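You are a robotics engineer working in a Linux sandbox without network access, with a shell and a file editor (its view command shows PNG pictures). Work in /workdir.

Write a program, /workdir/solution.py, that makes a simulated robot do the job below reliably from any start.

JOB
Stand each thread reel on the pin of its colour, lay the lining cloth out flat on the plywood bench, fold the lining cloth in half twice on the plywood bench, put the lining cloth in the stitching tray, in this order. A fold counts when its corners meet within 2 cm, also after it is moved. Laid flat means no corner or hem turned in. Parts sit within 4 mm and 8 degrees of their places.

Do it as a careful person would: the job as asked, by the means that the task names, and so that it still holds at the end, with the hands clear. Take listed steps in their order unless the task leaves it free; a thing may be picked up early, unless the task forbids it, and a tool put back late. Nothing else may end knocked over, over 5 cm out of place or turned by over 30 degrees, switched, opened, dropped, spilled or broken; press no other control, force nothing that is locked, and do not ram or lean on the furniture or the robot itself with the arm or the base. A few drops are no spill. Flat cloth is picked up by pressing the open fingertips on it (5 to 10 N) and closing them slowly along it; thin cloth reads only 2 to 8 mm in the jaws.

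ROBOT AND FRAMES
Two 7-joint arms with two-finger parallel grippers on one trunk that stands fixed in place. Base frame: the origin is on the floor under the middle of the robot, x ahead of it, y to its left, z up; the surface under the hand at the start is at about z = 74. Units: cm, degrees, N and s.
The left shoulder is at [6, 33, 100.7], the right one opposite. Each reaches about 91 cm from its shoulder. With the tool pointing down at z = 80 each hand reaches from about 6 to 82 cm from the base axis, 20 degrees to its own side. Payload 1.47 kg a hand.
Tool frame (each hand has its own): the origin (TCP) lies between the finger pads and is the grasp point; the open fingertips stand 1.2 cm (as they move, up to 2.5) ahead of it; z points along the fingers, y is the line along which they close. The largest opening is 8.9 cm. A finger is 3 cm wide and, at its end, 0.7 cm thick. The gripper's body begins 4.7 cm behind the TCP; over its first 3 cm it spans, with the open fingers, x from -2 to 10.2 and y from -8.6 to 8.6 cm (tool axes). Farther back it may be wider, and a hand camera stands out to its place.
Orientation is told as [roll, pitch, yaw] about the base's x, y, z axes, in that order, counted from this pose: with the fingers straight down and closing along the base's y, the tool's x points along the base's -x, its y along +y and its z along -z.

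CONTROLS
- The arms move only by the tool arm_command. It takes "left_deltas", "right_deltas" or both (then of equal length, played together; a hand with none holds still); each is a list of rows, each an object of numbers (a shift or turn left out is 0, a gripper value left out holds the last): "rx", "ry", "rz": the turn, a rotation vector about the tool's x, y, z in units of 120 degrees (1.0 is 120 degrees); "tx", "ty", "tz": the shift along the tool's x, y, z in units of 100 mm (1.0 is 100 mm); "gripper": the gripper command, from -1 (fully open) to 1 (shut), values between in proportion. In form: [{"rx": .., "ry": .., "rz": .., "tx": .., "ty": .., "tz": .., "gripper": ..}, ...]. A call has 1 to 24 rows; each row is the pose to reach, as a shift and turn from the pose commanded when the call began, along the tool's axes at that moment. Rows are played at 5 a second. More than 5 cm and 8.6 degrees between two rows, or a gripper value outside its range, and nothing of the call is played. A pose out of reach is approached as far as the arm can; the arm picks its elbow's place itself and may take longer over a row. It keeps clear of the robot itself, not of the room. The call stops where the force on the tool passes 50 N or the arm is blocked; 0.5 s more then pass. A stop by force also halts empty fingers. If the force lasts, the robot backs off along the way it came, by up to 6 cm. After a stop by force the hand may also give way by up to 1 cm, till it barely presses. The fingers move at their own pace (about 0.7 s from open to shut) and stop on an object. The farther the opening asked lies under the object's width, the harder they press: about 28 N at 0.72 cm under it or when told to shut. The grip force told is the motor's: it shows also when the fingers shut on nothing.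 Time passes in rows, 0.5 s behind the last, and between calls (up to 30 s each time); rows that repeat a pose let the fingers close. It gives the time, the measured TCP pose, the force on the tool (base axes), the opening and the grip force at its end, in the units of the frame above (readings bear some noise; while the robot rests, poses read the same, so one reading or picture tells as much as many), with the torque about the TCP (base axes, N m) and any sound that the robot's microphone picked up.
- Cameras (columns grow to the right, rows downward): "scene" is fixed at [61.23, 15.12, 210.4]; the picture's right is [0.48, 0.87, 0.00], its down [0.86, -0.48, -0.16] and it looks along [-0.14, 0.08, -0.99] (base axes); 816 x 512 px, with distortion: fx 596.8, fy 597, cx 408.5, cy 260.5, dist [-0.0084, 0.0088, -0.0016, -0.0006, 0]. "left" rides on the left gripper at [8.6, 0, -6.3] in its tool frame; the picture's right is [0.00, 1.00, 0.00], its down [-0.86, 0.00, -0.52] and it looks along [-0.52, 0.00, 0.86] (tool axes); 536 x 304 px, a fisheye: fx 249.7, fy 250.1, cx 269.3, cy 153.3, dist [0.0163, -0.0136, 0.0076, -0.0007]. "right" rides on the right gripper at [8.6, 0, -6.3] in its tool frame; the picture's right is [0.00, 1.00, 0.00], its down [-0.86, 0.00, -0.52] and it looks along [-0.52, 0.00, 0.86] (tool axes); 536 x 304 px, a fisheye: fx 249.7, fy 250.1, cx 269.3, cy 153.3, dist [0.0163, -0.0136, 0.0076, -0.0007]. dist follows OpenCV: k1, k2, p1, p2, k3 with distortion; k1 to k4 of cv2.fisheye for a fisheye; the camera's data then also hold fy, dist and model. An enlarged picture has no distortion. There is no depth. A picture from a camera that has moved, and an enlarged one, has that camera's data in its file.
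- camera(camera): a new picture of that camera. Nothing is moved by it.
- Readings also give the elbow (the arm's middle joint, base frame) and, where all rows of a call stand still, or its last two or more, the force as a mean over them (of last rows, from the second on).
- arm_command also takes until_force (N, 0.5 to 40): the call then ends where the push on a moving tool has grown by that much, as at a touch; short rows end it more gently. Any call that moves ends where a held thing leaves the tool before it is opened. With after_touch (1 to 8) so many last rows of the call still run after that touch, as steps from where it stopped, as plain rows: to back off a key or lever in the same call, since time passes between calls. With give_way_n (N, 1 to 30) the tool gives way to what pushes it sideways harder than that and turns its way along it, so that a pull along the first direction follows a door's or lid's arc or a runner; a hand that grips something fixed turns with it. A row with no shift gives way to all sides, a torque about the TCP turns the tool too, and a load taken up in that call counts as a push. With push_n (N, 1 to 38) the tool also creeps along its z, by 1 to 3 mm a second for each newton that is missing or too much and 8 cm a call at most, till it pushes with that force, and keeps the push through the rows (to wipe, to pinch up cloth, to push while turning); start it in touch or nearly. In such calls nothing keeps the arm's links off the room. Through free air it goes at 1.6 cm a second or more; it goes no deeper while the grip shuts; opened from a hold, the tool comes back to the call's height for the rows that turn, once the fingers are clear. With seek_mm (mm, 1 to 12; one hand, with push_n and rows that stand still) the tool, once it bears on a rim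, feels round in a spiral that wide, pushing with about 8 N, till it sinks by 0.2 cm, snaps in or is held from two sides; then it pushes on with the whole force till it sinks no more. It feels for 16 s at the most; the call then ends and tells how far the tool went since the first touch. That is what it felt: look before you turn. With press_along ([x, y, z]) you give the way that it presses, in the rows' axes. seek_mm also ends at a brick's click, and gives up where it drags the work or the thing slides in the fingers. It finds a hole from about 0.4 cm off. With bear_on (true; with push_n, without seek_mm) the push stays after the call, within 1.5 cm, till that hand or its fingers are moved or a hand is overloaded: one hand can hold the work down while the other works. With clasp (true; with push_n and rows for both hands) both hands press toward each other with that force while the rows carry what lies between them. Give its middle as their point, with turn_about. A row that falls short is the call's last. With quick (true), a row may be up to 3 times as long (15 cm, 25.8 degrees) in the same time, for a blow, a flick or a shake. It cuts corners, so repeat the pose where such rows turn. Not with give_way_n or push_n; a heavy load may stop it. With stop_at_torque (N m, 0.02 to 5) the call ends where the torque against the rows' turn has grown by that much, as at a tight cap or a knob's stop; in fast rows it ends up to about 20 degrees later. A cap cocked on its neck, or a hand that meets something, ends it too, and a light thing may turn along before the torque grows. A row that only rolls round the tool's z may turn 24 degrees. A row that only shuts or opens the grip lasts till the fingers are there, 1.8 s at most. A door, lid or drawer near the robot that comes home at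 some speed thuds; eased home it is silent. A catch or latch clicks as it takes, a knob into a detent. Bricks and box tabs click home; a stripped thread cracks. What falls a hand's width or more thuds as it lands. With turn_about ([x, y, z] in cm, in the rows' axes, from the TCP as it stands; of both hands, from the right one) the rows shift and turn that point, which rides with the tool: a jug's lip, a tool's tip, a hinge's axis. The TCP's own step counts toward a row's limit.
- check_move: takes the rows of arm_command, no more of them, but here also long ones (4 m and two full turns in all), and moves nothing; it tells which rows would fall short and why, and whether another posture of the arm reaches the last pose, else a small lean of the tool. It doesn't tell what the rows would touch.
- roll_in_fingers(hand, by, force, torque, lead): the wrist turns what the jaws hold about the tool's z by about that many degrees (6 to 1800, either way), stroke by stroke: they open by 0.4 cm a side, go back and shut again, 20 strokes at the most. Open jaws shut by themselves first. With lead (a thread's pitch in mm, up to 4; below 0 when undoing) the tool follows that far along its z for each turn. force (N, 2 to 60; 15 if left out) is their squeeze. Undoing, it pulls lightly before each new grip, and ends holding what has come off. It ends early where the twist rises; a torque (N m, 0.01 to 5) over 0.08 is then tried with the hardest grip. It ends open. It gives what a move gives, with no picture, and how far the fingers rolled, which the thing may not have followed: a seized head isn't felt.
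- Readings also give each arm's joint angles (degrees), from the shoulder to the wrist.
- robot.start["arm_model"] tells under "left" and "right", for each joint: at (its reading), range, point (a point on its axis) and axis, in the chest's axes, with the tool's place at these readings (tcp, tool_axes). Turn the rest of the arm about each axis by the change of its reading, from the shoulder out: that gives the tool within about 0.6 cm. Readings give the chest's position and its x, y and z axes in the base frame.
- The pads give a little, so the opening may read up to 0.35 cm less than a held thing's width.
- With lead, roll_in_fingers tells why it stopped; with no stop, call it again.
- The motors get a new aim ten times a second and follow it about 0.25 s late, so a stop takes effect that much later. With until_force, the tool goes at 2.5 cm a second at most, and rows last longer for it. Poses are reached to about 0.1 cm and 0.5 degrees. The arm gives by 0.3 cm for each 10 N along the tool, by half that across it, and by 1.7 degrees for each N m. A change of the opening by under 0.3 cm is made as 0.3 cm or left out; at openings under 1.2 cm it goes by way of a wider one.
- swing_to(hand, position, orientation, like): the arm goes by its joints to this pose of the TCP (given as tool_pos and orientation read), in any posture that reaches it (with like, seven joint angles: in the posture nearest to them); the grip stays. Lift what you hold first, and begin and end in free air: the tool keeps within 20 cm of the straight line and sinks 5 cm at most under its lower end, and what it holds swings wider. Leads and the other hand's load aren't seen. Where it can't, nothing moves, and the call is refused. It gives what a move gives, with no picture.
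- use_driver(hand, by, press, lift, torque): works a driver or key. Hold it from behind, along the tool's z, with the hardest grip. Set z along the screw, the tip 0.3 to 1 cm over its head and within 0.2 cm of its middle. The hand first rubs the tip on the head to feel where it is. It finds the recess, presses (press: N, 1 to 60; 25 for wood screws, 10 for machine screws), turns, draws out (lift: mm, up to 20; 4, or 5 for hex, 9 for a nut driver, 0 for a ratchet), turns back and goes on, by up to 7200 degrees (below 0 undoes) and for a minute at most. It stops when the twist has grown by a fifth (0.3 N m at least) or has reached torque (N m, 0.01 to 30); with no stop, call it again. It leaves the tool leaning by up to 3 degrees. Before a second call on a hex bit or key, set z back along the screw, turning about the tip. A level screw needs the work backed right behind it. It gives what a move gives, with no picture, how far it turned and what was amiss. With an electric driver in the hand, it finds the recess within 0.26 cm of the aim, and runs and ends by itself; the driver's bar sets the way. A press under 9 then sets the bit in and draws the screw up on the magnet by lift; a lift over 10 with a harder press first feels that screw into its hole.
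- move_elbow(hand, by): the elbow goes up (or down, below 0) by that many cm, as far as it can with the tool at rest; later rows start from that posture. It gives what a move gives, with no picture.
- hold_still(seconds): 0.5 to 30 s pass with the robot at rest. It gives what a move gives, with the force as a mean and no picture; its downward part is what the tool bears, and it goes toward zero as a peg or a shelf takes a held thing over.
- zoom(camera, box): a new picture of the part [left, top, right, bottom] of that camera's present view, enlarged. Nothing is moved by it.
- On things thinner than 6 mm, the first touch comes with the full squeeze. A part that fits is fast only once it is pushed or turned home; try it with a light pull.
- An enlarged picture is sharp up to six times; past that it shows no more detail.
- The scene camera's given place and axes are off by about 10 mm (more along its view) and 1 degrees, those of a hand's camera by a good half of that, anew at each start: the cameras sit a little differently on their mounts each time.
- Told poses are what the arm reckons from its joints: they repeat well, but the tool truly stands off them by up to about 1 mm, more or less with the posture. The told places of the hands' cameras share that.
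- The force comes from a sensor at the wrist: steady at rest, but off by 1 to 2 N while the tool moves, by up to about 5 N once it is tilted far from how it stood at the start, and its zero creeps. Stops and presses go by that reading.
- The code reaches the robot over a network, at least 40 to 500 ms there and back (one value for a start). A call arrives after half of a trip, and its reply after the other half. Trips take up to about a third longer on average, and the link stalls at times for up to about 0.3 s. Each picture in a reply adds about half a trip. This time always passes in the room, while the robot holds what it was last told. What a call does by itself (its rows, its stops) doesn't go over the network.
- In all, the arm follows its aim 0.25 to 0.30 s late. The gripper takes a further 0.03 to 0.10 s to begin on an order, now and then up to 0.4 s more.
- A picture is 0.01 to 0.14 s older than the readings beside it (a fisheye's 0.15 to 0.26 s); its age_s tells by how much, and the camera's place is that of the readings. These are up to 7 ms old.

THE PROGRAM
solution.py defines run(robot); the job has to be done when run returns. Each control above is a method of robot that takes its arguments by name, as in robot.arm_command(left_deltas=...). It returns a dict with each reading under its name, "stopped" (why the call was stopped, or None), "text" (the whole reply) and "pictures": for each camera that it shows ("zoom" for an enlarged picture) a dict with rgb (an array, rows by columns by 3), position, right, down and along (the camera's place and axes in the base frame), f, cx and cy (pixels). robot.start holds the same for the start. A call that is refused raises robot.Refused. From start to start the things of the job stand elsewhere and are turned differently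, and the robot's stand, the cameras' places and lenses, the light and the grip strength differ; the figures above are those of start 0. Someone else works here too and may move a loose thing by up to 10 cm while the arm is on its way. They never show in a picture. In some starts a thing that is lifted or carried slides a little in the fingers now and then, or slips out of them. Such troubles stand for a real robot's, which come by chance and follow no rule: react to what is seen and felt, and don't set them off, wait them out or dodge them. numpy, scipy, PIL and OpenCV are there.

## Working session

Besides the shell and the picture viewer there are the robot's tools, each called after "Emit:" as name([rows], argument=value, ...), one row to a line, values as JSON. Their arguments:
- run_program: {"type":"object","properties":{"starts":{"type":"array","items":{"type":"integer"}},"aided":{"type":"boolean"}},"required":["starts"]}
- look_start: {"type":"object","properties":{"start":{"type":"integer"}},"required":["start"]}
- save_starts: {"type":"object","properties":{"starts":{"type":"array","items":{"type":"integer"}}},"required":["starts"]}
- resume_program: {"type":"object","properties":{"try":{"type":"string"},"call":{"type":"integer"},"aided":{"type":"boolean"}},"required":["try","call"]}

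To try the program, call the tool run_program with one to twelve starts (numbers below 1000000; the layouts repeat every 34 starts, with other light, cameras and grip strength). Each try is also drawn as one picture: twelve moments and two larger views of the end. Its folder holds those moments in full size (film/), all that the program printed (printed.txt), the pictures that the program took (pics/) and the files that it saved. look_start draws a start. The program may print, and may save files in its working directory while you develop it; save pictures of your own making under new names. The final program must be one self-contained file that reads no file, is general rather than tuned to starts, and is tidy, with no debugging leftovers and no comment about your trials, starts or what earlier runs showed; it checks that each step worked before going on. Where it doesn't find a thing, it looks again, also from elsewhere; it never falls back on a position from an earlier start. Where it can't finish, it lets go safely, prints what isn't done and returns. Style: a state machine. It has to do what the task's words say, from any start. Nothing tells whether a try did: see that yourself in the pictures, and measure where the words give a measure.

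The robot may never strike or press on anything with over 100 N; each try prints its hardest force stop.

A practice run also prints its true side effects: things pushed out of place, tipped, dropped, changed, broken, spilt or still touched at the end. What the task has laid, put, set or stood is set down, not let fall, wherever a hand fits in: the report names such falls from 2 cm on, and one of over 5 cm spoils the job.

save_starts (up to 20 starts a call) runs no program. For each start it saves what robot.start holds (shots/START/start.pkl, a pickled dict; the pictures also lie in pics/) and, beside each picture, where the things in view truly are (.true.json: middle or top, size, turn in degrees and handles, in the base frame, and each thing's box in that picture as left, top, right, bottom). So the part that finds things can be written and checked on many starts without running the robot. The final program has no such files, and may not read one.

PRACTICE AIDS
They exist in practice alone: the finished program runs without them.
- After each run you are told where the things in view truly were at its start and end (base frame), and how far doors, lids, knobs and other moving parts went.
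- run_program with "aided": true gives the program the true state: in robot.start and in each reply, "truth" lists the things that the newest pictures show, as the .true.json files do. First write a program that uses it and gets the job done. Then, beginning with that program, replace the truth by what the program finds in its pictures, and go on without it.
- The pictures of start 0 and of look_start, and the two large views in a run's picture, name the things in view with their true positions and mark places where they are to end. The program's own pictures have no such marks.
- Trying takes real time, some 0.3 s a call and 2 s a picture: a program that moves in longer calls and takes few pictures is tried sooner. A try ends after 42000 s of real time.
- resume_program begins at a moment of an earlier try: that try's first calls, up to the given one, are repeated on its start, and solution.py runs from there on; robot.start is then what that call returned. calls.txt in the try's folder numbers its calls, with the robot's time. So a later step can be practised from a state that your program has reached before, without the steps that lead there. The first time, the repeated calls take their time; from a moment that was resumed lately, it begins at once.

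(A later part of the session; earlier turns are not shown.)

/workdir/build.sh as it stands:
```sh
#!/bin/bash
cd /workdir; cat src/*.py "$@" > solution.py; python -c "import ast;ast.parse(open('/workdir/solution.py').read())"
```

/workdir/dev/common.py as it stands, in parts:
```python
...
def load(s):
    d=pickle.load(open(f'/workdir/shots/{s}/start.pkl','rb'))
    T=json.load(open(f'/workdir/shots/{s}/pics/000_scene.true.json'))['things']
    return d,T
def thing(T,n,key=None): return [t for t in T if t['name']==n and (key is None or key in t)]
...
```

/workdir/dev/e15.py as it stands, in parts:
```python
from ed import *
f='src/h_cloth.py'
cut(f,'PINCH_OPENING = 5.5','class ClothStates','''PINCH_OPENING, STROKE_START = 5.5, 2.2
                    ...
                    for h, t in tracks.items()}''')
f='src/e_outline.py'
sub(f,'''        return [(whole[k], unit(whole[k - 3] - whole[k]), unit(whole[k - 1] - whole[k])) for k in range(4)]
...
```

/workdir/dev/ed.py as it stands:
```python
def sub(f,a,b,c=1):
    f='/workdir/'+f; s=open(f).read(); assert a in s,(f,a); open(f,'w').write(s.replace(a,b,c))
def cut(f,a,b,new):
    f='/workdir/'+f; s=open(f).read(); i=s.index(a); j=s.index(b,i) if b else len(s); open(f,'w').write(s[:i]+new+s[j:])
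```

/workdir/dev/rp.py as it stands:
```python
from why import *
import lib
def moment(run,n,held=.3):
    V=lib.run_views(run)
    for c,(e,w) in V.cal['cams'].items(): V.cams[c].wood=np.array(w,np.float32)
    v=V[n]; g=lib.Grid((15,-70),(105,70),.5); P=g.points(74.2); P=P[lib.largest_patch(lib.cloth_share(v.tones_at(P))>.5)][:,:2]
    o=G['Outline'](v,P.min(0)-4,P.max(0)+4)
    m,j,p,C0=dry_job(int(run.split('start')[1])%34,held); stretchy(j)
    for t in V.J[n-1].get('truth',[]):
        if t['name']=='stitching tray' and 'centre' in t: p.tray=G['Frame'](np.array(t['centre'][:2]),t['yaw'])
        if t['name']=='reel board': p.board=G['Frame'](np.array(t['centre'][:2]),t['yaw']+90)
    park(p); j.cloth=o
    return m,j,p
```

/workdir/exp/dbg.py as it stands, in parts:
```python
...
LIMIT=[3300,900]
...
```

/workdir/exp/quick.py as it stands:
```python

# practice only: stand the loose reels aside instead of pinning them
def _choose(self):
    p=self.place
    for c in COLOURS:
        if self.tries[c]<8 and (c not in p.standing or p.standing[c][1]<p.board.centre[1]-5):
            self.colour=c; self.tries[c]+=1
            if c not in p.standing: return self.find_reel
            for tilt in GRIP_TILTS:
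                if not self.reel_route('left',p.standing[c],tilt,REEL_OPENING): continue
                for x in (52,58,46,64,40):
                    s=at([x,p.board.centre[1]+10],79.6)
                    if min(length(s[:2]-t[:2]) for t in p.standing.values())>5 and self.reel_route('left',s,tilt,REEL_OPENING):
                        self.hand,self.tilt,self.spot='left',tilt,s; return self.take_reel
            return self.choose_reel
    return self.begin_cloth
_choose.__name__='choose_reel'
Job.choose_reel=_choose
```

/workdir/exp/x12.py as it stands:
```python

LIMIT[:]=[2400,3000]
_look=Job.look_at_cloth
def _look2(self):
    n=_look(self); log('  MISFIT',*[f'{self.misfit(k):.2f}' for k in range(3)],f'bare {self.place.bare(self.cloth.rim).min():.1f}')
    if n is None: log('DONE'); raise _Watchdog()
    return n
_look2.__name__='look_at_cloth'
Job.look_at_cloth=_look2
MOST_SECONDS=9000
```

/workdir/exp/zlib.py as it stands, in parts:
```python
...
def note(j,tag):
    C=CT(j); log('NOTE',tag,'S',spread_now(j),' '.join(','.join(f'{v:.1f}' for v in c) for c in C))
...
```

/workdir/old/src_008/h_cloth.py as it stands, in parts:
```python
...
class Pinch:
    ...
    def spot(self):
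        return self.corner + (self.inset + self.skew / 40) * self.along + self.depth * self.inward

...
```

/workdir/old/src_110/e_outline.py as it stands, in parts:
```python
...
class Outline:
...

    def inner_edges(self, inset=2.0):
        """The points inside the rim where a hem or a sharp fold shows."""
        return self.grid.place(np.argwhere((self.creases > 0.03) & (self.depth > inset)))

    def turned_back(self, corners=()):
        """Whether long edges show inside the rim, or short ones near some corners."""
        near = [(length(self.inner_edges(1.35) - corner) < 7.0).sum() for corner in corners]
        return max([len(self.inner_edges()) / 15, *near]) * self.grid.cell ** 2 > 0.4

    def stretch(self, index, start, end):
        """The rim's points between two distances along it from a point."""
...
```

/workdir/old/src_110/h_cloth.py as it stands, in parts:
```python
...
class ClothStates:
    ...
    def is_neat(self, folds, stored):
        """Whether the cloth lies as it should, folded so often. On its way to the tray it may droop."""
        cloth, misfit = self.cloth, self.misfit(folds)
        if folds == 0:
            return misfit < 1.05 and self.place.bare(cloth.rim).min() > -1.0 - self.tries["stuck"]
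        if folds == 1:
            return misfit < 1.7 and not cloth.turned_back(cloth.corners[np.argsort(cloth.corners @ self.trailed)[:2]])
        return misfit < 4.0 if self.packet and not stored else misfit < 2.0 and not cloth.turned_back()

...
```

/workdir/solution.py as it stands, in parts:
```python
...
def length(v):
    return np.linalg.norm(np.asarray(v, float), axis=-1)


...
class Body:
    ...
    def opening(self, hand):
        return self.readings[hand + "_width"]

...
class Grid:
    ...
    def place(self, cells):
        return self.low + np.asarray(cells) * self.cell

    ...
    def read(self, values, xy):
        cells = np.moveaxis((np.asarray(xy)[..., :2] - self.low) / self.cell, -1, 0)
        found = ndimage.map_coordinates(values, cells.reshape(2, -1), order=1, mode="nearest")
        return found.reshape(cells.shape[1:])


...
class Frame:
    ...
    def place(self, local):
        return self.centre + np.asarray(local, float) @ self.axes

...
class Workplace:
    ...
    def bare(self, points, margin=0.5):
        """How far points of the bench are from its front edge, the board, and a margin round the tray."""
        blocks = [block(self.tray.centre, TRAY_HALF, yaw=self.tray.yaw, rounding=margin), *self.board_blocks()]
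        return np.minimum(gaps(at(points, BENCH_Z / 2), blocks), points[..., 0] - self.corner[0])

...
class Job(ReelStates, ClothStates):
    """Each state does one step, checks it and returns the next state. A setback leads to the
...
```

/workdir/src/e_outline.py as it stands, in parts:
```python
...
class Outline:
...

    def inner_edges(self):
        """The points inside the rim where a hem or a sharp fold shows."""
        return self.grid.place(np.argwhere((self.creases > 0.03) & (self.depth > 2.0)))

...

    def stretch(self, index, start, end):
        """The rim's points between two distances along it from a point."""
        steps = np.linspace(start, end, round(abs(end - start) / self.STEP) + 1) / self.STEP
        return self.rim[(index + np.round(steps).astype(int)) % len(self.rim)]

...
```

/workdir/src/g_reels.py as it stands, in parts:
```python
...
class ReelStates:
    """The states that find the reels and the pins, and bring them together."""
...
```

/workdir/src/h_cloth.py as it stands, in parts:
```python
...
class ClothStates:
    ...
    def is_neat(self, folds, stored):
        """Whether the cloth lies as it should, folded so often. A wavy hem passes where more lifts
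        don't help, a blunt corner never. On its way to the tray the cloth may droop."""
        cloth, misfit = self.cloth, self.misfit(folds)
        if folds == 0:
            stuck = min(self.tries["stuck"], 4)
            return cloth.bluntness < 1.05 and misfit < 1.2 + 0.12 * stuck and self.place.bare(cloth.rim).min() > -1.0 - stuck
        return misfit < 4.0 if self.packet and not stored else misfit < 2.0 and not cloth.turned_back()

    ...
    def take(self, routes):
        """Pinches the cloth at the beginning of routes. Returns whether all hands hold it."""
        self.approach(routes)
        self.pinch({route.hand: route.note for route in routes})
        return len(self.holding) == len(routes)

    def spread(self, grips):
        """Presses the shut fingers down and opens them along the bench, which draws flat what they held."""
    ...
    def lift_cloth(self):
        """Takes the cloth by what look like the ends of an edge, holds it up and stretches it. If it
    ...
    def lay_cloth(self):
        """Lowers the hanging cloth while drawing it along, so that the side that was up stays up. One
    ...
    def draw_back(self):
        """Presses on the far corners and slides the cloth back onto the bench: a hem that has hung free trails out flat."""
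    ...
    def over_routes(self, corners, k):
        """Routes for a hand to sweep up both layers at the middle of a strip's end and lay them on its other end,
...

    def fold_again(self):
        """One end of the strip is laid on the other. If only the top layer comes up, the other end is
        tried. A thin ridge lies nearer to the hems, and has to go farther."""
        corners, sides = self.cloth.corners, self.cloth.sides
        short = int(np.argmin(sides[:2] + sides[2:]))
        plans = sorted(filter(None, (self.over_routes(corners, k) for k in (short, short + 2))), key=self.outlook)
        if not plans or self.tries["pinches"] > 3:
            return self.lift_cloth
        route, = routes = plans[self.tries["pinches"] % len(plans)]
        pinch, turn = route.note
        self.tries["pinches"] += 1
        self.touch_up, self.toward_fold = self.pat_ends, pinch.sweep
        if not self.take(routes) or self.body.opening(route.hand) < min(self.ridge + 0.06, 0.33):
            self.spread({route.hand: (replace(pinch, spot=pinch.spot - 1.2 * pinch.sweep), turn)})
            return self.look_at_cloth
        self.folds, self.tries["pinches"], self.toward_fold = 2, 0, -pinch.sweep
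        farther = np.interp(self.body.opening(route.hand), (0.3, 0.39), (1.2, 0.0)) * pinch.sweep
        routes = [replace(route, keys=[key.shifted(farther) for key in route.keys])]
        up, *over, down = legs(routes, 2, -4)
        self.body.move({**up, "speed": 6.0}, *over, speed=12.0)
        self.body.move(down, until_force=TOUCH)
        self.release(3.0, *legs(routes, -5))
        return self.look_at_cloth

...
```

View /workdir/tmp/a.png

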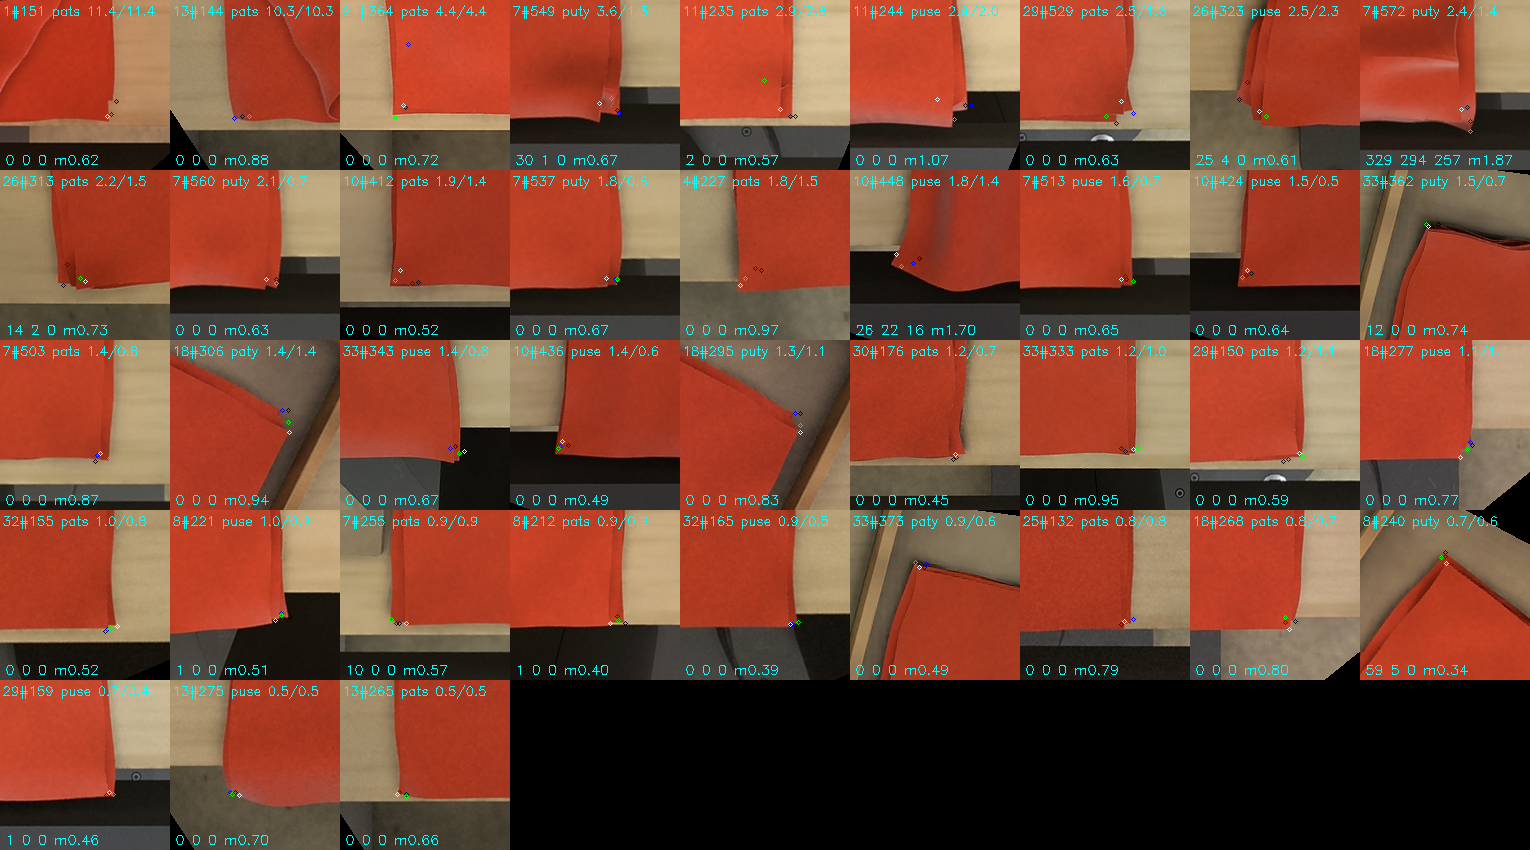

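```bash
cd /workdir/dev; cat > /tmp/e3.py <<'E'
from ed import *
f='src/h_cloth.py'; o='src/e_outline.py'
cut(o,'    def inner_edges','    def stretch','''    def inner_edges(self, inset=2.0):
        """The points inside the rim where a hem or a sharp fold shows."""
        return self.grid.place(np.argwhere((self.creases > 0.03) & (self.depth > inset)))

    def turned_back(self, corners=()):
        """Whether long edges show inside the rim, or short ones near some corners."""
        near = [(length(self.inner_edges(1.0) - corner) < 5.0).sum() for corner in corners]
        return max([len(self.inner_edges()) / 12, *near]) * self.grid.cell ** 2 > 0.5

''')
sub(f,'''        return misfit < 4.0 if self.packet''','''        if folds == 1:
            return misfit < 1.9 and not cloth.turned_back(cloth.corners[np.argsort(cloth.corners @ self.trailed)[2:]])
        return misfit < 4.0 if self.packet''')
cut(f,'''    def fold_again''','''        farther = ''','''    def fold_again(self):
        """One end of the strip is laid on the other. If only the top layer comes up, a corner of the other
        may be tucked under unseen, so the cloth is laid out anew. A thin ridge has to go farther."""
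        corners, sides = self.cloth.corners, self.cloth.sides
        short = int(np.argmin(sides[:2] + sides[2:]))
        routes = min(filter(None, (self.over_routes(corners, k) for k in (short, short + 2))), key=self.outlook, default=[])
        if not routes:
            return self.lift_cloth
        route, = routes
        pinch, turn = route.note
        if not self.take(routes) or self.body.opening(route.hand) < min(self.ridge + 0.06, 0.33):
            self.spread({route.hand: (replace(pinch, spot=pinch.spot - 1.2 * pinch.sweep), turn)})
            self.touch_up = self.lift_cloth
            return self.look_at_cloth
        self.folds, self.touch_up, self.toward_fold = 2, self.pat_ends, -pinch.sweep
''')
E
PYTHONPATH=. python /tmp/e3.py; cd ..; ./build.sh exp/dbg.py; cp solution.py /tmp/sol2.py; cd dev; pkill -STOP -f dry12.py; cat > k4.py <<'E'
from rp import *
for a in sys.argv[1:]:
    s,n=a.split('#'); m,j,p=moment('110_start'+s,int(n))
    j.slide=lambda R:print(a,[(r.hand,r.note[0].spot.round()) for r in R],d:=(R[0].keys[2].pos-R[0].keys[1].pos)[:2],p.bare(j.cloth.rim[j.cloth.rim[:,0]>30]+d).min().round(1))
    print(j.draw_back().__name__)
j.lifted_area=1600; print(j.lift_cloth().__name__, j.lay_cloth().__name__, [j.is_neat(k,False) for k in range(3)])
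E
export SOL=/tmp/sol2.py; (python k4.py 2#111 14#389 14#294 > /tmp/o1 2>&1 & python k4.py 21#169 0#129 23#152 >/tmp/o2 2>&1; wait); cut -c1-250 /tmp/o1 /tmp/o2; pkill -CONT -f dry12.py
```

```text
2#111 [('right', array([ 55., -10.])), ('left', array([57., 24.]))] [5.65 1.87] -2.0
look_at_cloth
14#389 [('right', array([56., -2.])), ('left', array([56., 33.]))] [4.22 1.53] -0.3
look_at_cloth
14#294 [('right', array([60.,  3.])), ('left', array([62., 31.]))] [8.08 2.7 ] 0.3
look_at_cloth
lay_cloth look_at_cloth [np.False_, np.False_, np.False_]
21#169 [('right', array([57.,  1.])), ('left', array([56., 35.]))] [6.08 2.25] -0.8
look_at_cloth
0#129 [('right', array([53., 26.])), ('left', array([51., 60.]))] [6.93 1.43] -1.5
look_at_cloth
23#152 [('right', array([ 52., -11.])), ('left', array([50., 21.]))] [8.2  0.29] -1.9
look_at_cloth
lay_cloth look_at_cloth [np.False_, np.False_, np.False_]
```

```bash
cd /workdir/dev; python - <<'E'
from lib import *
T=[thing(load(n)[1],'stitching tray','centre')[0]['centre'][:2] for n in (6,28,22,31)]
open('../exp/mix.py','w').write(f'''
_full_choose=ReelStates.choose_reel
def _mixed(self):
    t=[t for t in self.body.robot.start['truth'] if t['name']=='stitching tray' and 'centre' in t]
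    return _full_choose(self) if t and length(np.array({T})-t[0]['centre'][:2]).min()<.3 else _choose(self)
_mixed.__name__='choose_reel'
Job.choose_reel=_mixed
LIMIT[0]=3000
''')
print(T)
E
cd ..; cp -r src old/src_112; ./build.sh exp/dbg.py exp/quick.py exp/x12.py exp/mix.py; python -c "
G={'__name__':'__main__'}
import os; os.chdir('/tmp'); exec(open('/workdir/solution.py').read(),G); print(G['LIMIT'])"; df -h /workdir | tail -1; du -sh runs; sed -n 42,70p src/g_reels.py
```

```text
[[41.4, -35.4], [60.8, -24.4], [53.8, -37.4], [55.9, -36.2]]
[3000, 3000]
/dev/vda        252G  3.3G   78G   4% /
1.6G	runs
    def choose_reel(self):
        """Takes the reels in the order of their pins, from the farther end of the row."""
        place = self.place
        shoulder = self.body.arm["right"].shoulder[:2]
        order = max(COLOURS, COLOURS[::-1], key=lambda row: length(place.pin(row[0]) - shoulder))
        waiting = [colour for colour in order if colour not in place.seated and self.tries[colour] < 14]
        if not waiting:
            return self.check_reels
        self.colour = min(waiting, key=lambda colour: self.tries[colour] // 5)
        self.tries[self.colour] += 1
        return self.plan_reel if self.colour in place.standing else self.find_reel

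    def reel_blocks(self):
        """What the hand keeps off around the present reel. After several tries it may brush the cloth."""
        place = self.place
        return [b for b in place.blocks(but=self.colour) if self.tries[self.colour] < 3 or b not in place.heap]

    def free_route(self, hand, options, opening):
        """The best route beside the parked other arm, or None. Grips that were stopped are not tried again."""
        options = [option for option in options if not any(map(option[1][-1].is_near, self.barred))]
        return self.body.clear_route(hand, options, opening, self.reel_blocks(),
                                     other=self.place.parking(OTHER[hand]).postures)

    def reel_route(self, hand, top, tilt, opening, stand_off=0.0):
        """A route down to the grip on a reel that has its top at a point."""
        outward = self.body.arm[hand].outward(top)
        options = []
        for turn in range(-150, 151, 15):
            grip = Pose.tilted(top, outward + turn, tilt)
```

Emit:
run_program(starts=[206,207,210,211,216,218,219,220,226,232,233,235], aided=true)

```text
start 206: the program ran to its end; ended at 1499 s after 656 calls; force stops 0; side effects: lining is still touched; picture: runs/112_start206/film.png
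truly, at the start (base frame, cm): stitching tray middle [63.2, -34.2, 76.7], turned -149.0 degrees; thread reel middle [64.3, 15.7, 76.8], turned 73.0 degrees; thread reel middle [58.1, 17.5, 76.8], turned -144.0 degrees; thread reel middle [45.5, 34.2, 77.7], turned -97.0 degrees; thread reel middle [51.6, 33.4, 77.7], turned -97.0 degrees; thread reel middle [53.7, 48.8, 76.8], turned -70.0 degrees; lining cloth middle [48.6, 7.1, 76.3], its own corners [[53.9, 10.0, 74.1], [57.2, -1.1, 75.0], [39.8, -0.8, 74.0], [42.3, 18.3, 74.1]], 25% lying open; plywood bench top [64.5, -4.2, 74.0], turned -90.0 degrees; stitching tray top [61.4, -31.2, 74.5], turned -149.0 degrees; reel board middle [45.5, 34.2, 74.4], turned -97.0 degrees
truly, at the end (base frame, cm): stitching tray middle [63.2, -34.2, 76.7], turned -149.0 degrees; thread reel middle [45.9, 44.5, 76.8], turned 105.0 degrees; thread reel middle [57.8, 44.4, 76.8], turned -130.0 degrees; thread reel middle [45.5, 34.4, 77.7], turned -97.0 degrees; thread reel middle [51.6, 33.7, 77.7], turned -97.0 degrees; thread reel middle [53.7, 48.8, 76.8], turned -70.0 degrees; lining cloth middle [53.4, 7.9, 104.5], its own corners [[55.3, 25.9, 122.2], [53.8, -5.4, 121.6], [54.6, -12.1, 85.1], [55.8, 24.1, 82.0]], 10% lying open; plywood bench top [64.5, -4.2, 74.0], turned -90.0 degrees; stitching tray top [61.4, -31.2, 74.5], turned -149.0 degrees
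WATCHDOG

start 207: the program ran to its end; ended at 1229 s after 529 calls; force stops 0; side effects: none; picture: runs/112_start207/film.png
truly, at the start (base frame, cm): stitching tray middle [56.2, -29.0, 76.7], turned 22.0 degrees; thread reel middle [29.5, 23.7, 76.8], turned 135.0 degrees; thread reel middle [64.6, 22.4, 76.8], turned -96.0 degrees; thread reel middle [39.1, 39.3, 77.7], turned -90.0 degrees; thread reel middle [45.3, 39.3, 77.7], turned -90.0 degrees; thread reel middle [36.2, 47.6, 76.8], turned -124.0 degrees; lining cloth middle [44.7, 10.7, 76.1], its own corners [[48.8, 16.4, 74.1], [55.4, 6.2, 74.1], [41.4, 0.8, 74.4], [31.6, 22.2, 74.1]], 30% lying open; plywood bench top [59.5, 0.7, 74.0], turned -90.0 degrees; stitching tray top [57.5, -32.2, 74.5], turned 22.0 degrees; reel board middle [39.1, 39.3, 74.4], turned -90.0 degrees
truly, at the end (base frame, cm): stitching tray middle [56.2, -29.0, 76.7], turned 22.0 degrees; thread reel middle [58.2, 49.7, 76.8], turned -139.0 degrees; thread reel middle [52.2, 49.7, 76.8], turned -62.0 degrees; thread reel middle [39.1, 39.3, 77.7], turned -90.0 degrees; thread reel middle [45.3, 39.3, 77.7], turned -90.0 degrees; thread reel middle [36.2, 47.6, 76.8], turned -124.0 degrees; lining cloth middle [57.6, -32.8, 74.8], its own corners [[51.1, -44.8, 74.7], [50.5, -44.9, 74.7], [50.3, -44.2, 74.9], [50.9, -44.6, 74.7]], 26% lying open; plywood bench top [59.5, 0.7, 74.0], turned -90.0 degrees; stitching tray top [57.5, -32.2, 74.5], turned 22.0 degrees; reel board middle [39.1, 39.3, 74.4], turned -90.0 degrees
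WATCHDOG

start 210: the program ran to its end; ended at 1316 s after 577 calls; force stops 0; side effects: none; picture: runs/112_start210/film.png
truly, at the start (base frame, cm): stitching tray middle [41.4, -35.4, 76.7], turned -172.0 degrees; thread reel middle [61.2, 23.2, 76.8], turned -102.0 degrees; thread reel middle [52.4, 27.7, 76.8], turned -162.0 degrees; thread reel middle [37.9, 41.6, 77.7], turned -85.0 degrees; thread reel middle [44.1, 42.1, 77.7], turned -85.0 degrees; thread reel middle [45.0, 23.8, 76.8], turned 101.0 degrees; lining cloth middle [40.9, 5.5, 76.2], its own corners [[45.0, 9.3, 74.0], [49.2, -7.5, 74.1], [37.7, -7.0, 74.1], [30.3, 13.6, 74.1]], 30% lying open; plywood bench top [59.5, 0.7, 74.0], turned -90.0 degrees; stitching tray top [40.9, -32.0, 74.5], turned -172.0 degrees; reel board middle [37.9, 41.6, 74.4], turned -85.0 degrees
truly, at the end (base frame, cm): stitching tray middle [41.5, -34.8, 76.7], turned -172.0 degrees; thread reel middle [38.3, -50.1, 78.8], turned -152.0 degrees; thread reel middle [43.5, -49.4, 78.8], turned 123.0 degrees; thread reel middle [54.3, -47.9, 78.8], turned -176.0 degrees; thread reel middle [32.9, -50.9, 78.8], turned -138.0 degrees; thread reel middle [49.0, -48.6, 78.8], turned 26.0 degrees; lining cloth middle [45.4, 14.1, 74.1], its own corners [[24.0, -5.2, 74.1], [23.2, 31.5, 74.1], [66.3, 33.7, 74.1], [67.0, -2.9, 74.9]], 99% lying open; plywood bench top [59.5, 0.7, 74.0], turned -90.0 degrees; stitching tray top [41.1, -31.3, 74.5], turned -172.0 degrees
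WATCHDOG

start 211: the program ran to its end; ended at 786 s after 338 calls; force stops 0; side effects: none; picture: runs/112_start211/film.png
truly, at the start (base frame, cm): stitching tray middle [50.9, -32.0, 76.7], turned -96.0 degrees; thread reel middle [53.3, 10.6, 76.8], turned -10.0 degrees; thread reel middle [49.4, 16.3, 76.8], turned 171.0 degrees; thread reel middle [39.7, 31.9, 77.7], turned -94.0 degrees; thread reel middle [45.9, 31.5, 77.7], turned -94.0 degrees; thread reel middle [33.1, 11.2, 76.8], turned 82.0 degrees; lining cloth middle [45.4, -3.4, 76.1], its own corners [[51.3, 2.8, 74.1], [56.0, -7.7, 74.1], [42.2, -14.9, 74.1], [33.3, 7.3, 74.1]], 28% lying open; plywood bench top [59.5, -9.3, 74.0], turned -90.0 degrees; stitching tray top [47.4, -31.7, 74.5], turned -96.0 degrees; reel board middle [39.7, 31.9, 74.4], turned -94.0 degrees
truly, at the end (base frame, cm): stitching tray middle [50.9, -32.0, 76.7], turned -96.0 degrees; thread reel middle [63.9, 40.9, 76.8], turned 25.0 degrees; thread reel middle [58.1, 41.0, 76.8], turned -158.0 degrees; thread reel middle [39.7, 31.9, 77.7], turned -94.0 degrees; thread reel middle [45.9, 31.5, 77.7], turned -94.0 degrees; thread reel middle [51.9, 41.0, 76.8], turned -36.0 degrees; lining cloth middle [46.7, -30.5, 74.8], its own corners [[57.7, -23.4, 75.0], [58.8, -23.5, 74.7], [58.6, -23.7, 74.9], [57.9, -23.1, 74.9]], 26% lying open; plywood bench top [59.5, -9.3, 74.0], turned -90.0 degrees; stitching tray top [47.4, -31.7, 74.5], turned -96.0 degrees; reel board middle [39.7, 31.9, 74.4], turned -94.0 degrees
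WATCHDOG

start 216: the program ran to its end; ended at 1193 s after 514 calls; force stops 0; side effects: lining is still touched; picture: runs/112_start216/film.png
truly, at the start (base frame, cm): stitching tray middle [72.5, -31.7, 76.7], turned 169.0 degrees; thread reel middle [52.7, 17.9, 76.8], turned 156.0 degrees; thread reel middle [46.8, 21.6, 76.8], turned 67.0 degrees; thread reel middle [42.5, 38.3, 77.7], turned -102.0 degrees; thread reel middle [48.5, 37.0, 77.7], turned -102.0 degrees; thread reel middle [36.3, 42.1, 77.7], turned -136.0 degrees; lining cloth middle [50.1, -1.8, 76.1], its own corners [[54.4, 3.2, 74.1], [59.9, -4.1, 77.0], [45.2, -12.0, 74.0], [39.7, 7.4, 74.1]], 28% lying open; plywood bench top [64.5, -4.3, 74.0], turned -90.0 degrees; stitching tray top [73.2, -28.3, 74.5], turned 169.0 degrees; reel board middle [42.5, 38.3, 74.4], turned -102.0 degrees
truly, at the end (base frame, cm): stitching tray middle [72.5, -31.7, 76.7], turned 169.0 degrees; thread reel middle [46.0, 48.4, 76.8], turned -31.0 degrees; thread reel middle [52.0, 48.5, 76.8], turned -126.0 degrees; thread reel middle [42.2, 38.4, 77.7], turned -102.0 degrees; thread reel middle [48.3, 37.1, 77.7], turned -102.0 degrees; thread reel middle [36.1, 42.2, 77.7], turned -136.0 degrees; lining cloth middle [51.5, 10.2, 74.1], its own corners [[28.5, 27.1, 74.1], [31.4, -10.1, 74.1], [74.7, -6.7, 74.1], [70.8, 29.3, 75.8]], 100% lying open; plywood bench top [64.5, -4.3, 74.0], turned -90.0 degrees; stitching tray top [73.2, -28.3, 74.5], turned 169.0 degrees
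WATCHDOG

start 218: the program ran to its end; ended at 504 s after 216 calls; force stops 0; side effects: none; picture: runs/112_start218/film.png
truly, at the start (base frame, cm): stitching tray middle [71.5, -23.4, 76.7], turned -133.0 degrees; thread reel middle [54.2, 33.7, 76.8], turned -138.0 degrees; thread reel middle [71.9, 31.2, 76.8], turned 104.0 degrees; thread reel middle [43.2, 44.2, 77.7], turned -94.0 degrees; thread reel middle [49.4, 43.8, 77.7], turned -94.0 degrees; thread reel middle [38.8, 54.9, 76.8], turned -135.0 degrees; lining cloth middle [54.2, 18.5, 76.3], its own corners [[57.8, 22.8, 74.1], [64.3, 15.1, 74.5], [49.4, 7.2, 74.1], [44.0, 27.8, 74.1]], 27% lying open; plywood bench top [64.5, 5.7, 74.0], turned -90.0 degrees; stitching tray top [68.9, -21.0, 74.5], turned -133.0 degrees; reel board middle [43.2, 44.2, 74.4], turned -94.0 degrees
truly, at the end (base frame, cm): stitching tray middle [71.5, -23.4, 76.7], turned -133.0 degrees; thread reel middle [57.9, 53.9, 76.8], turned -118.0 degrees; thread reel middle [52.1, 54.1, 76.8], turned 133.0 degrees; thread reel middle [43.2, 44.2, 77.7], turned -94.0 degrees; thread reel middle [49.4, 43.8, 77.7], turned -94.0 degrees; thread reel middle [38.8, 54.9, 76.8], turned -135.0 degrees; lining cloth middle [69.1, -22.1, 74.8], its own corners [[67.6, -35.4, 75.5], [68.1, -35.5, 74.7], [68.1, -35.8, 74.8], [67.9, -35.4, 75.5]], 26% lying open; plywood bench top [64.5, 5.7, 74.0], turned -90.0 degrees; stitching tray top [68.9, -21.0, 74.5], turned -133.0 degrees; reel board middle [43.2, 44.2, 74.4], turned -94.0 degrees
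WATCHDOG

start 219: the program ran to its end; ended at 1392 s after 574 calls; force stops 0; side effects: none; picture: runs/112_start219/film.png
truly, at the start (base frame, cm): stitching tray middle [50.8, -33.0, 76.7], turned -87.0 degrees; thread reel middle [32.4, 17.8, 76.8], turned 32.0 degrees; thread reel middle [46.3, 15.1, 76.8], turned -138.0 degrees; thread reel middle [38.5, 31.4, 77.7], turned -89.0 degrees; thread reel middle [44.6, 31.6, 77.7], turned -89.0 degrees; thread reel middle [25.2, 23.5, 76.8], turned -121.0 degrees; lining cloth middle [45.4, -3.4, 76.1], its own corners [[51.3, 2.8, 74.1], [56.0, -7.7, 74.1], [42.2, -14.9, 74.1], [33.3, 7.3, 74.1]], 28% lying open; plywood bench top [59.5, -9.3, 74.0], turned -90.0 degrees; stitching tray top [47.3, -33.2, 74.5], turned -87.0 degrees; reel board middle [38.4, 31.4, 74.4], turned -89.0 degrees
truly, at the end (base frame, cm): stitching tray middle [50.8, -33.0, 76.7], turned -87.0 degrees; thread reel middle [64.0, 40.9, 76.8], turned 144.0 degrees; thread reel middle [58.0, 40.9, 76.8], turned -105.0 degrees; thread reel middle [38.5, 31.4, 77.7], turned -89.0 degrees; thread reel middle [44.6, 31.6, 77.7], turned -89.0 degrees; thread reel middle [52.0, 41.0, 76.8], turned 80.0 degrees; lining cloth middle [46.7, 5.3, 74.1], its own corners [[26.8, -15.6, 74.1], [23.6, 21.8, 74.1], [66.7, 25.9, 74.1], [69.8, -11.1, 74.1]], 100% lying open; plywood bench top [59.5, -9.3, 74.0], turned -90.0 degrees; stitching tray top [47.3, -33.2, 74.5], turned -87.0 degrees; reel board middle [38.4, 31.4, 74.4], turned -89.0 degrees
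WATCHDOG

start 220: the program ran to its end; ended at 1203 s after 478 calls; force stops 0; side effects: none; picture: runs/112_start220/film.png
truly, at the start (base frame, cm): stitching tray middle [60.2, -31.7, 76.7], turned 52.0 degrees; thread reel middle [30.5, 18.9, 76.8], turned 131.0 degrees; thread reel middle [52.1, 28.1, 76.8], turned -127.0 degrees; thread reel middle [45.3, 37.1, 77.7], turned -93.0 degrees; thread reel middle [51.5, 36.8, 77.7], turned -93.0 degrees; thread reel middle [56.7, 16.7, 76.8], turned 38.0 degrees; lining cloth middle [45.2, 1.7, 76.5], its own corners [[49.3, 5.8, 74.1], [55.1, -4.2, 74.1], [38.0, -8.0, 74.1], [39.7, 13.0, 74.1]], 26% lying open; plywood bench top [64.5, -4.3, 74.0], turned -90.0 degrees; stitching tray top [63.0, -33.8, 74.5], turned 52.0 degrees; reel board middle [45.3, 37.1, 74.4], turned -93.0 degrees
truly, at the end (base frame, cm): stitching tray middle [60.2, -31.7, 76.7], turned 52.0 degrees; thread reel middle [45.8, 46.9, 76.8], turned -98.0 degrees; thread reel middle [52.0, 47.0, 76.8], turned 46.0 degrees; thread reel middle [45.3, 37.1, 77.7], turned -93.0 degrees; thread reel middle [51.5, 36.8, 77.7], turned -93.0 degrees; thread reel middle [57.8, 46.9, 76.8], turned 71.0 degrees; lining cloth middle [60.4, -32.3, 74.8], its own corners [[60.9, -46.2, 75.0], [60.9, -46.0, 75.5], [60.2, -45.6, 75.3], [60.7, -46.1, 74.8]], 27% lying open; plywood bench top [64.5, -4.3, 74.0], turned -90.0 degrees; stitching tray top [63.0, -33.8, 74.5], turned 52.0 degrees; reel board middle [45.3, 37.1, 74.4], turned -93.0 degrees
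WATCHDOG

start 226: the program ran to its end; ended at 646 s after 280 calls; force stops 0; side effects: none; picture: runs/112_start226/film.png
truly, at the start (base frame, cm): stitching tray middle [53.8, -37.4, 76.7], turned -69.0 degrees; thread reel middle [33.3, 44.3, 76.8], turned 19.0 degrees; thread reel middle [43.1, 45.4, 76.8], turned 151.0 degrees; thread reel middle [43.1, 33.2, 77.7], turned -85.0 degrees; thread reel middle [49.3, 33.7, 77.7], turned -85.0 degrees; thread reel middle [40.0, 23.2, 76.8], turned 30.0 degrees; lining cloth middle [48.4, 7.2, 76.6], its own corners [[52.5, 12.0, 74.1], [59.0, 1.9, 74.9], [43.2, -0.6, 74.1], [41.2, 17.0, 74.1]], 23% lying open; plywood bench top [64.5, -4.3, 74.0], turned -90.0 degrees; stitching tray top [50.5, -38.7, 74.5], turned -69.0 degrees; reel board middle [43.1, 33.2, 74.4], turned -85.0 degrees
truly, at the end (base frame, cm): stitching tray middle [53.8, -37.4, 76.7], turned -69.0 degrees; thread reel middle [69.5, -37.0, 78.8], turned -131.0 degrees; thread reel middle [67.4, -32.0, 78.8], turned 45.0 degrees; thread reel middle [63.6, -21.9, 78.8], turned -124.0 degrees; thread reel middle [71.5, -42.1, 78.8], turned -135.0 degrees; thread reel middle [65.5, -27.1, 78.8], turned -61.0 degrees; lining cloth middle [48.4, -39.4, 74.9], its own corners [[59.9, -44.6, 74.8], [60.0, -44.8, 74.7], [60.7, -45.8, 74.7], [60.7, -46.7, 74.7]], 27% lying open; plywood bench top [64.5, -4.3, 74.0], turned -90.0 degrees; stitching tray top [50.5, -38.7, 74.5], turned -69.0 degrees; reel board middle [43.1, 33.2, 74.4], turned -85.0 degrees
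WATCHDOG

start 232: the program ran to its end; ended at 882 s after 383 calls; force stops 0; side effects: none; picture: runs/112_start232/film.png
truly, at the start (base frame, cm): stitching tray middle [60.8, -24.3, 76.7], turned 76.0 degrees; thread reel middle [31.4, 54.4, 76.8], turned 98.0 degrees; thread reel middle [39.3, 52.7, 76.8], turned -177.0 degrees; thread reel middle [41.7, 43.9, 77.7], turned -97.0 degrees; thread reel middle [47.8, 43.1, 77.7], turned -97.0 degrees; thread reel middle [37.2, 31.0, 76.9], turned 173.0 degrees; lining cloth middle [48.1, 18.3, 76.2], its own corners [[55.2, 21.2, 75.4], [56.7, 10.6, 74.1], [41.1, 3.8, 74.1], [39.9, 28.4, 74.3]], 29% lying open; plywood bench top [59.5, 5.7, 74.0], turned -90.0 degrees; stitching tray top [64.2, -25.2, 74.5], turned 76.0 degrees; reel board middle [41.7, 43.9, 74.4], turned -97.0 degrees
truly, at the end (base frame, cm): stitching tray middle [60.9, -23.5, 76.7], turned 75.0 degrees; thread reel middle [48.2, -14.5, 78.8], turned 3.0 degrees; thread reel middle [46.8, -19.6, 78.8], turned 87.0 degrees; thread reel middle [43.9, -30.0, 78.8], turned 173.0 degrees; thread reel middle [49.6, -9.4, 78.8], turned -157.0 degrees; thread reel middle [45.3, -25.0, 78.8], turned 106.0 degrees; lining cloth middle [66.4, -23.8, 74.8], its own corners [[54.0, -27.7, 76.2], [53.6, -28.7, 74.7], [53.5, -28.7, 74.8], [54.2, -28.6, 76.4]], 26% lying open; plywood bench top [59.5, 5.7, 74.0], turned -90.0 degrees; stitching tray top [64.3, -24.4, 74.5], turned 75.0 degrees; reel board middle [41.7, 43.9, 74.4], turned -97.0 degrees
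WATCHDOG

start 233: the program ran to its end; ended at 559 s after 247 calls; force stops 0; side effects: none; picture: runs/112_start233/film.png
truly, at the start (base frame, cm): stitching tray middle [54.1, -30.9, 76.7], turned -40.0 degrees; thread reel middle [24.7, 54.2, 76.8], turned -15.0 degrees; thread reel middle [35.0, 22.7, 76.8], turned -2.0 degrees; thread reel middle [40.7, 38.8, 77.7], turned -104.0 degrees; thread reel middle [46.7, 37.2, 77.7], turned -104.0 degrees; thread reel middle [48.6, 53.7, 76.8], turned 105.0 degrees; lining cloth middle [43.0, 4.6, 76.0], its own corners [[47.5, 11.3, 74.1], [55.6, 0.9, 74.8], [41.5, -7.4, 74.1], [28.6, 15.7, 74.1]], 33% lying open; plywood bench top [59.5, 0.7, 74.0], turned -90.0 degrees; stitching tray top [51.8, -33.6, 74.5], turned -40.0 degrees; reel board middle [40.7, 38.8, 74.4], turned -104.0 degrees
truly, at the end (base frame, cm): stitching tray middle [54.1, -30.9, 76.7], turned -40.0 degrees; thread reel middle [24.7, 54.2, 76.8], turned -15.0 degrees; thread reel middle [52.1, 48.9, 76.8], turned 9.0 degrees; thread reel middle [40.7, 38.8, 77.7], turned -104.0 degrees; thread reel middle [46.7, 37.2, 77.7], turned -104.0 degrees; thread reel middle [48.6, 53.7, 76.8], turned 105.0 degrees; lining cloth middle [52.9, -33.4, 74.8], its own corners [[66.8, -33.0, 74.9], [66.9, -33.7, 74.9], [66.1, -34.1, 75.7], [66.6, -33.5, 74.7]], 27% lying open; plywood bench top [59.5, 0.7, 74.0], turned -90.0 degrees; stitching tray top [51.8, -33.6, 74.5], turned -40.0 degrees; reel board middle [40.7, 38.8, 74.4], turned -104.0 degrees
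WATCHDOG

start 235: the program ran to its end; ended at 1339 s after 512 calls; force stops 0; side effects: none; picture: runs/112_start235/film.png
truly, at the start (base frame, cm): stitching tray middle [55.9, -36.2, 76.7], turned 103.0 degrees; thread reel middle [44.3, 14.7, 76.8], turned -171.0 degrees; thread reel middle [51.2, 42.8, 76.8], turned 75.0 degrees; thread reel middle [43.3, 31.6, 77.7], turned -94.0 degrees; thread reel middle [49.5, 31.1, 77.7], turned -94.0 degrees; thread reel middle [56.7, 16.0, 76.8], turned -50.0 degrees; lining cloth middle [49.7, 0.9, 76.2], its own corners [[54.1, 6.2, 74.0], [60.5, -3.6, 74.1], [49.1, -9.6, 74.3], [39.0, 10.1, 74.1]], 28% lying open; plywood bench top [64.5, -9.3, 74.0], turned -90.0 degrees; stitching tray top [59.3, -35.4, 74.5], turned 103.0 degrees; reel board middle [43.3, 31.6, 74.4], turned -94.0 degrees
truly, at the end (base frame, cm): stitching tray middle [55.9, -36.2, 76.7], turned 103.0 degrees; thread reel middle [40.4, -34.4, 78.8], turned 91.0 degrees; thread reel middle [41.7, -39.6, 78.8], turned -132.0 degrees; thread reel middle [43.9, -50.1, 78.8], turned -35.0 degrees; thread reel middle [39.1, -29.2, 78.8], turned -154.0 degrees; thread reel middle [42.7, -44.9, 78.8], turned -143.0 degrees; lining cloth middle [60.9, -36.2, 74.8], its own corners [[52.5, -46.1, 75.2], [52.3, -46.6, 74.7], [52.2, -47.2, 74.7], [52.5, -46.6, 74.9]], 26% lying open; plywood bench top [64.5, -9.3, 74.0], turned -90.0 degrees; stitching tray top [59.3, -35.4, 74.5], turned 103.0 degrees; reel board middle [43.3, 31.6, 74.4], turned -94.0 degrees
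WATCHDOG
```

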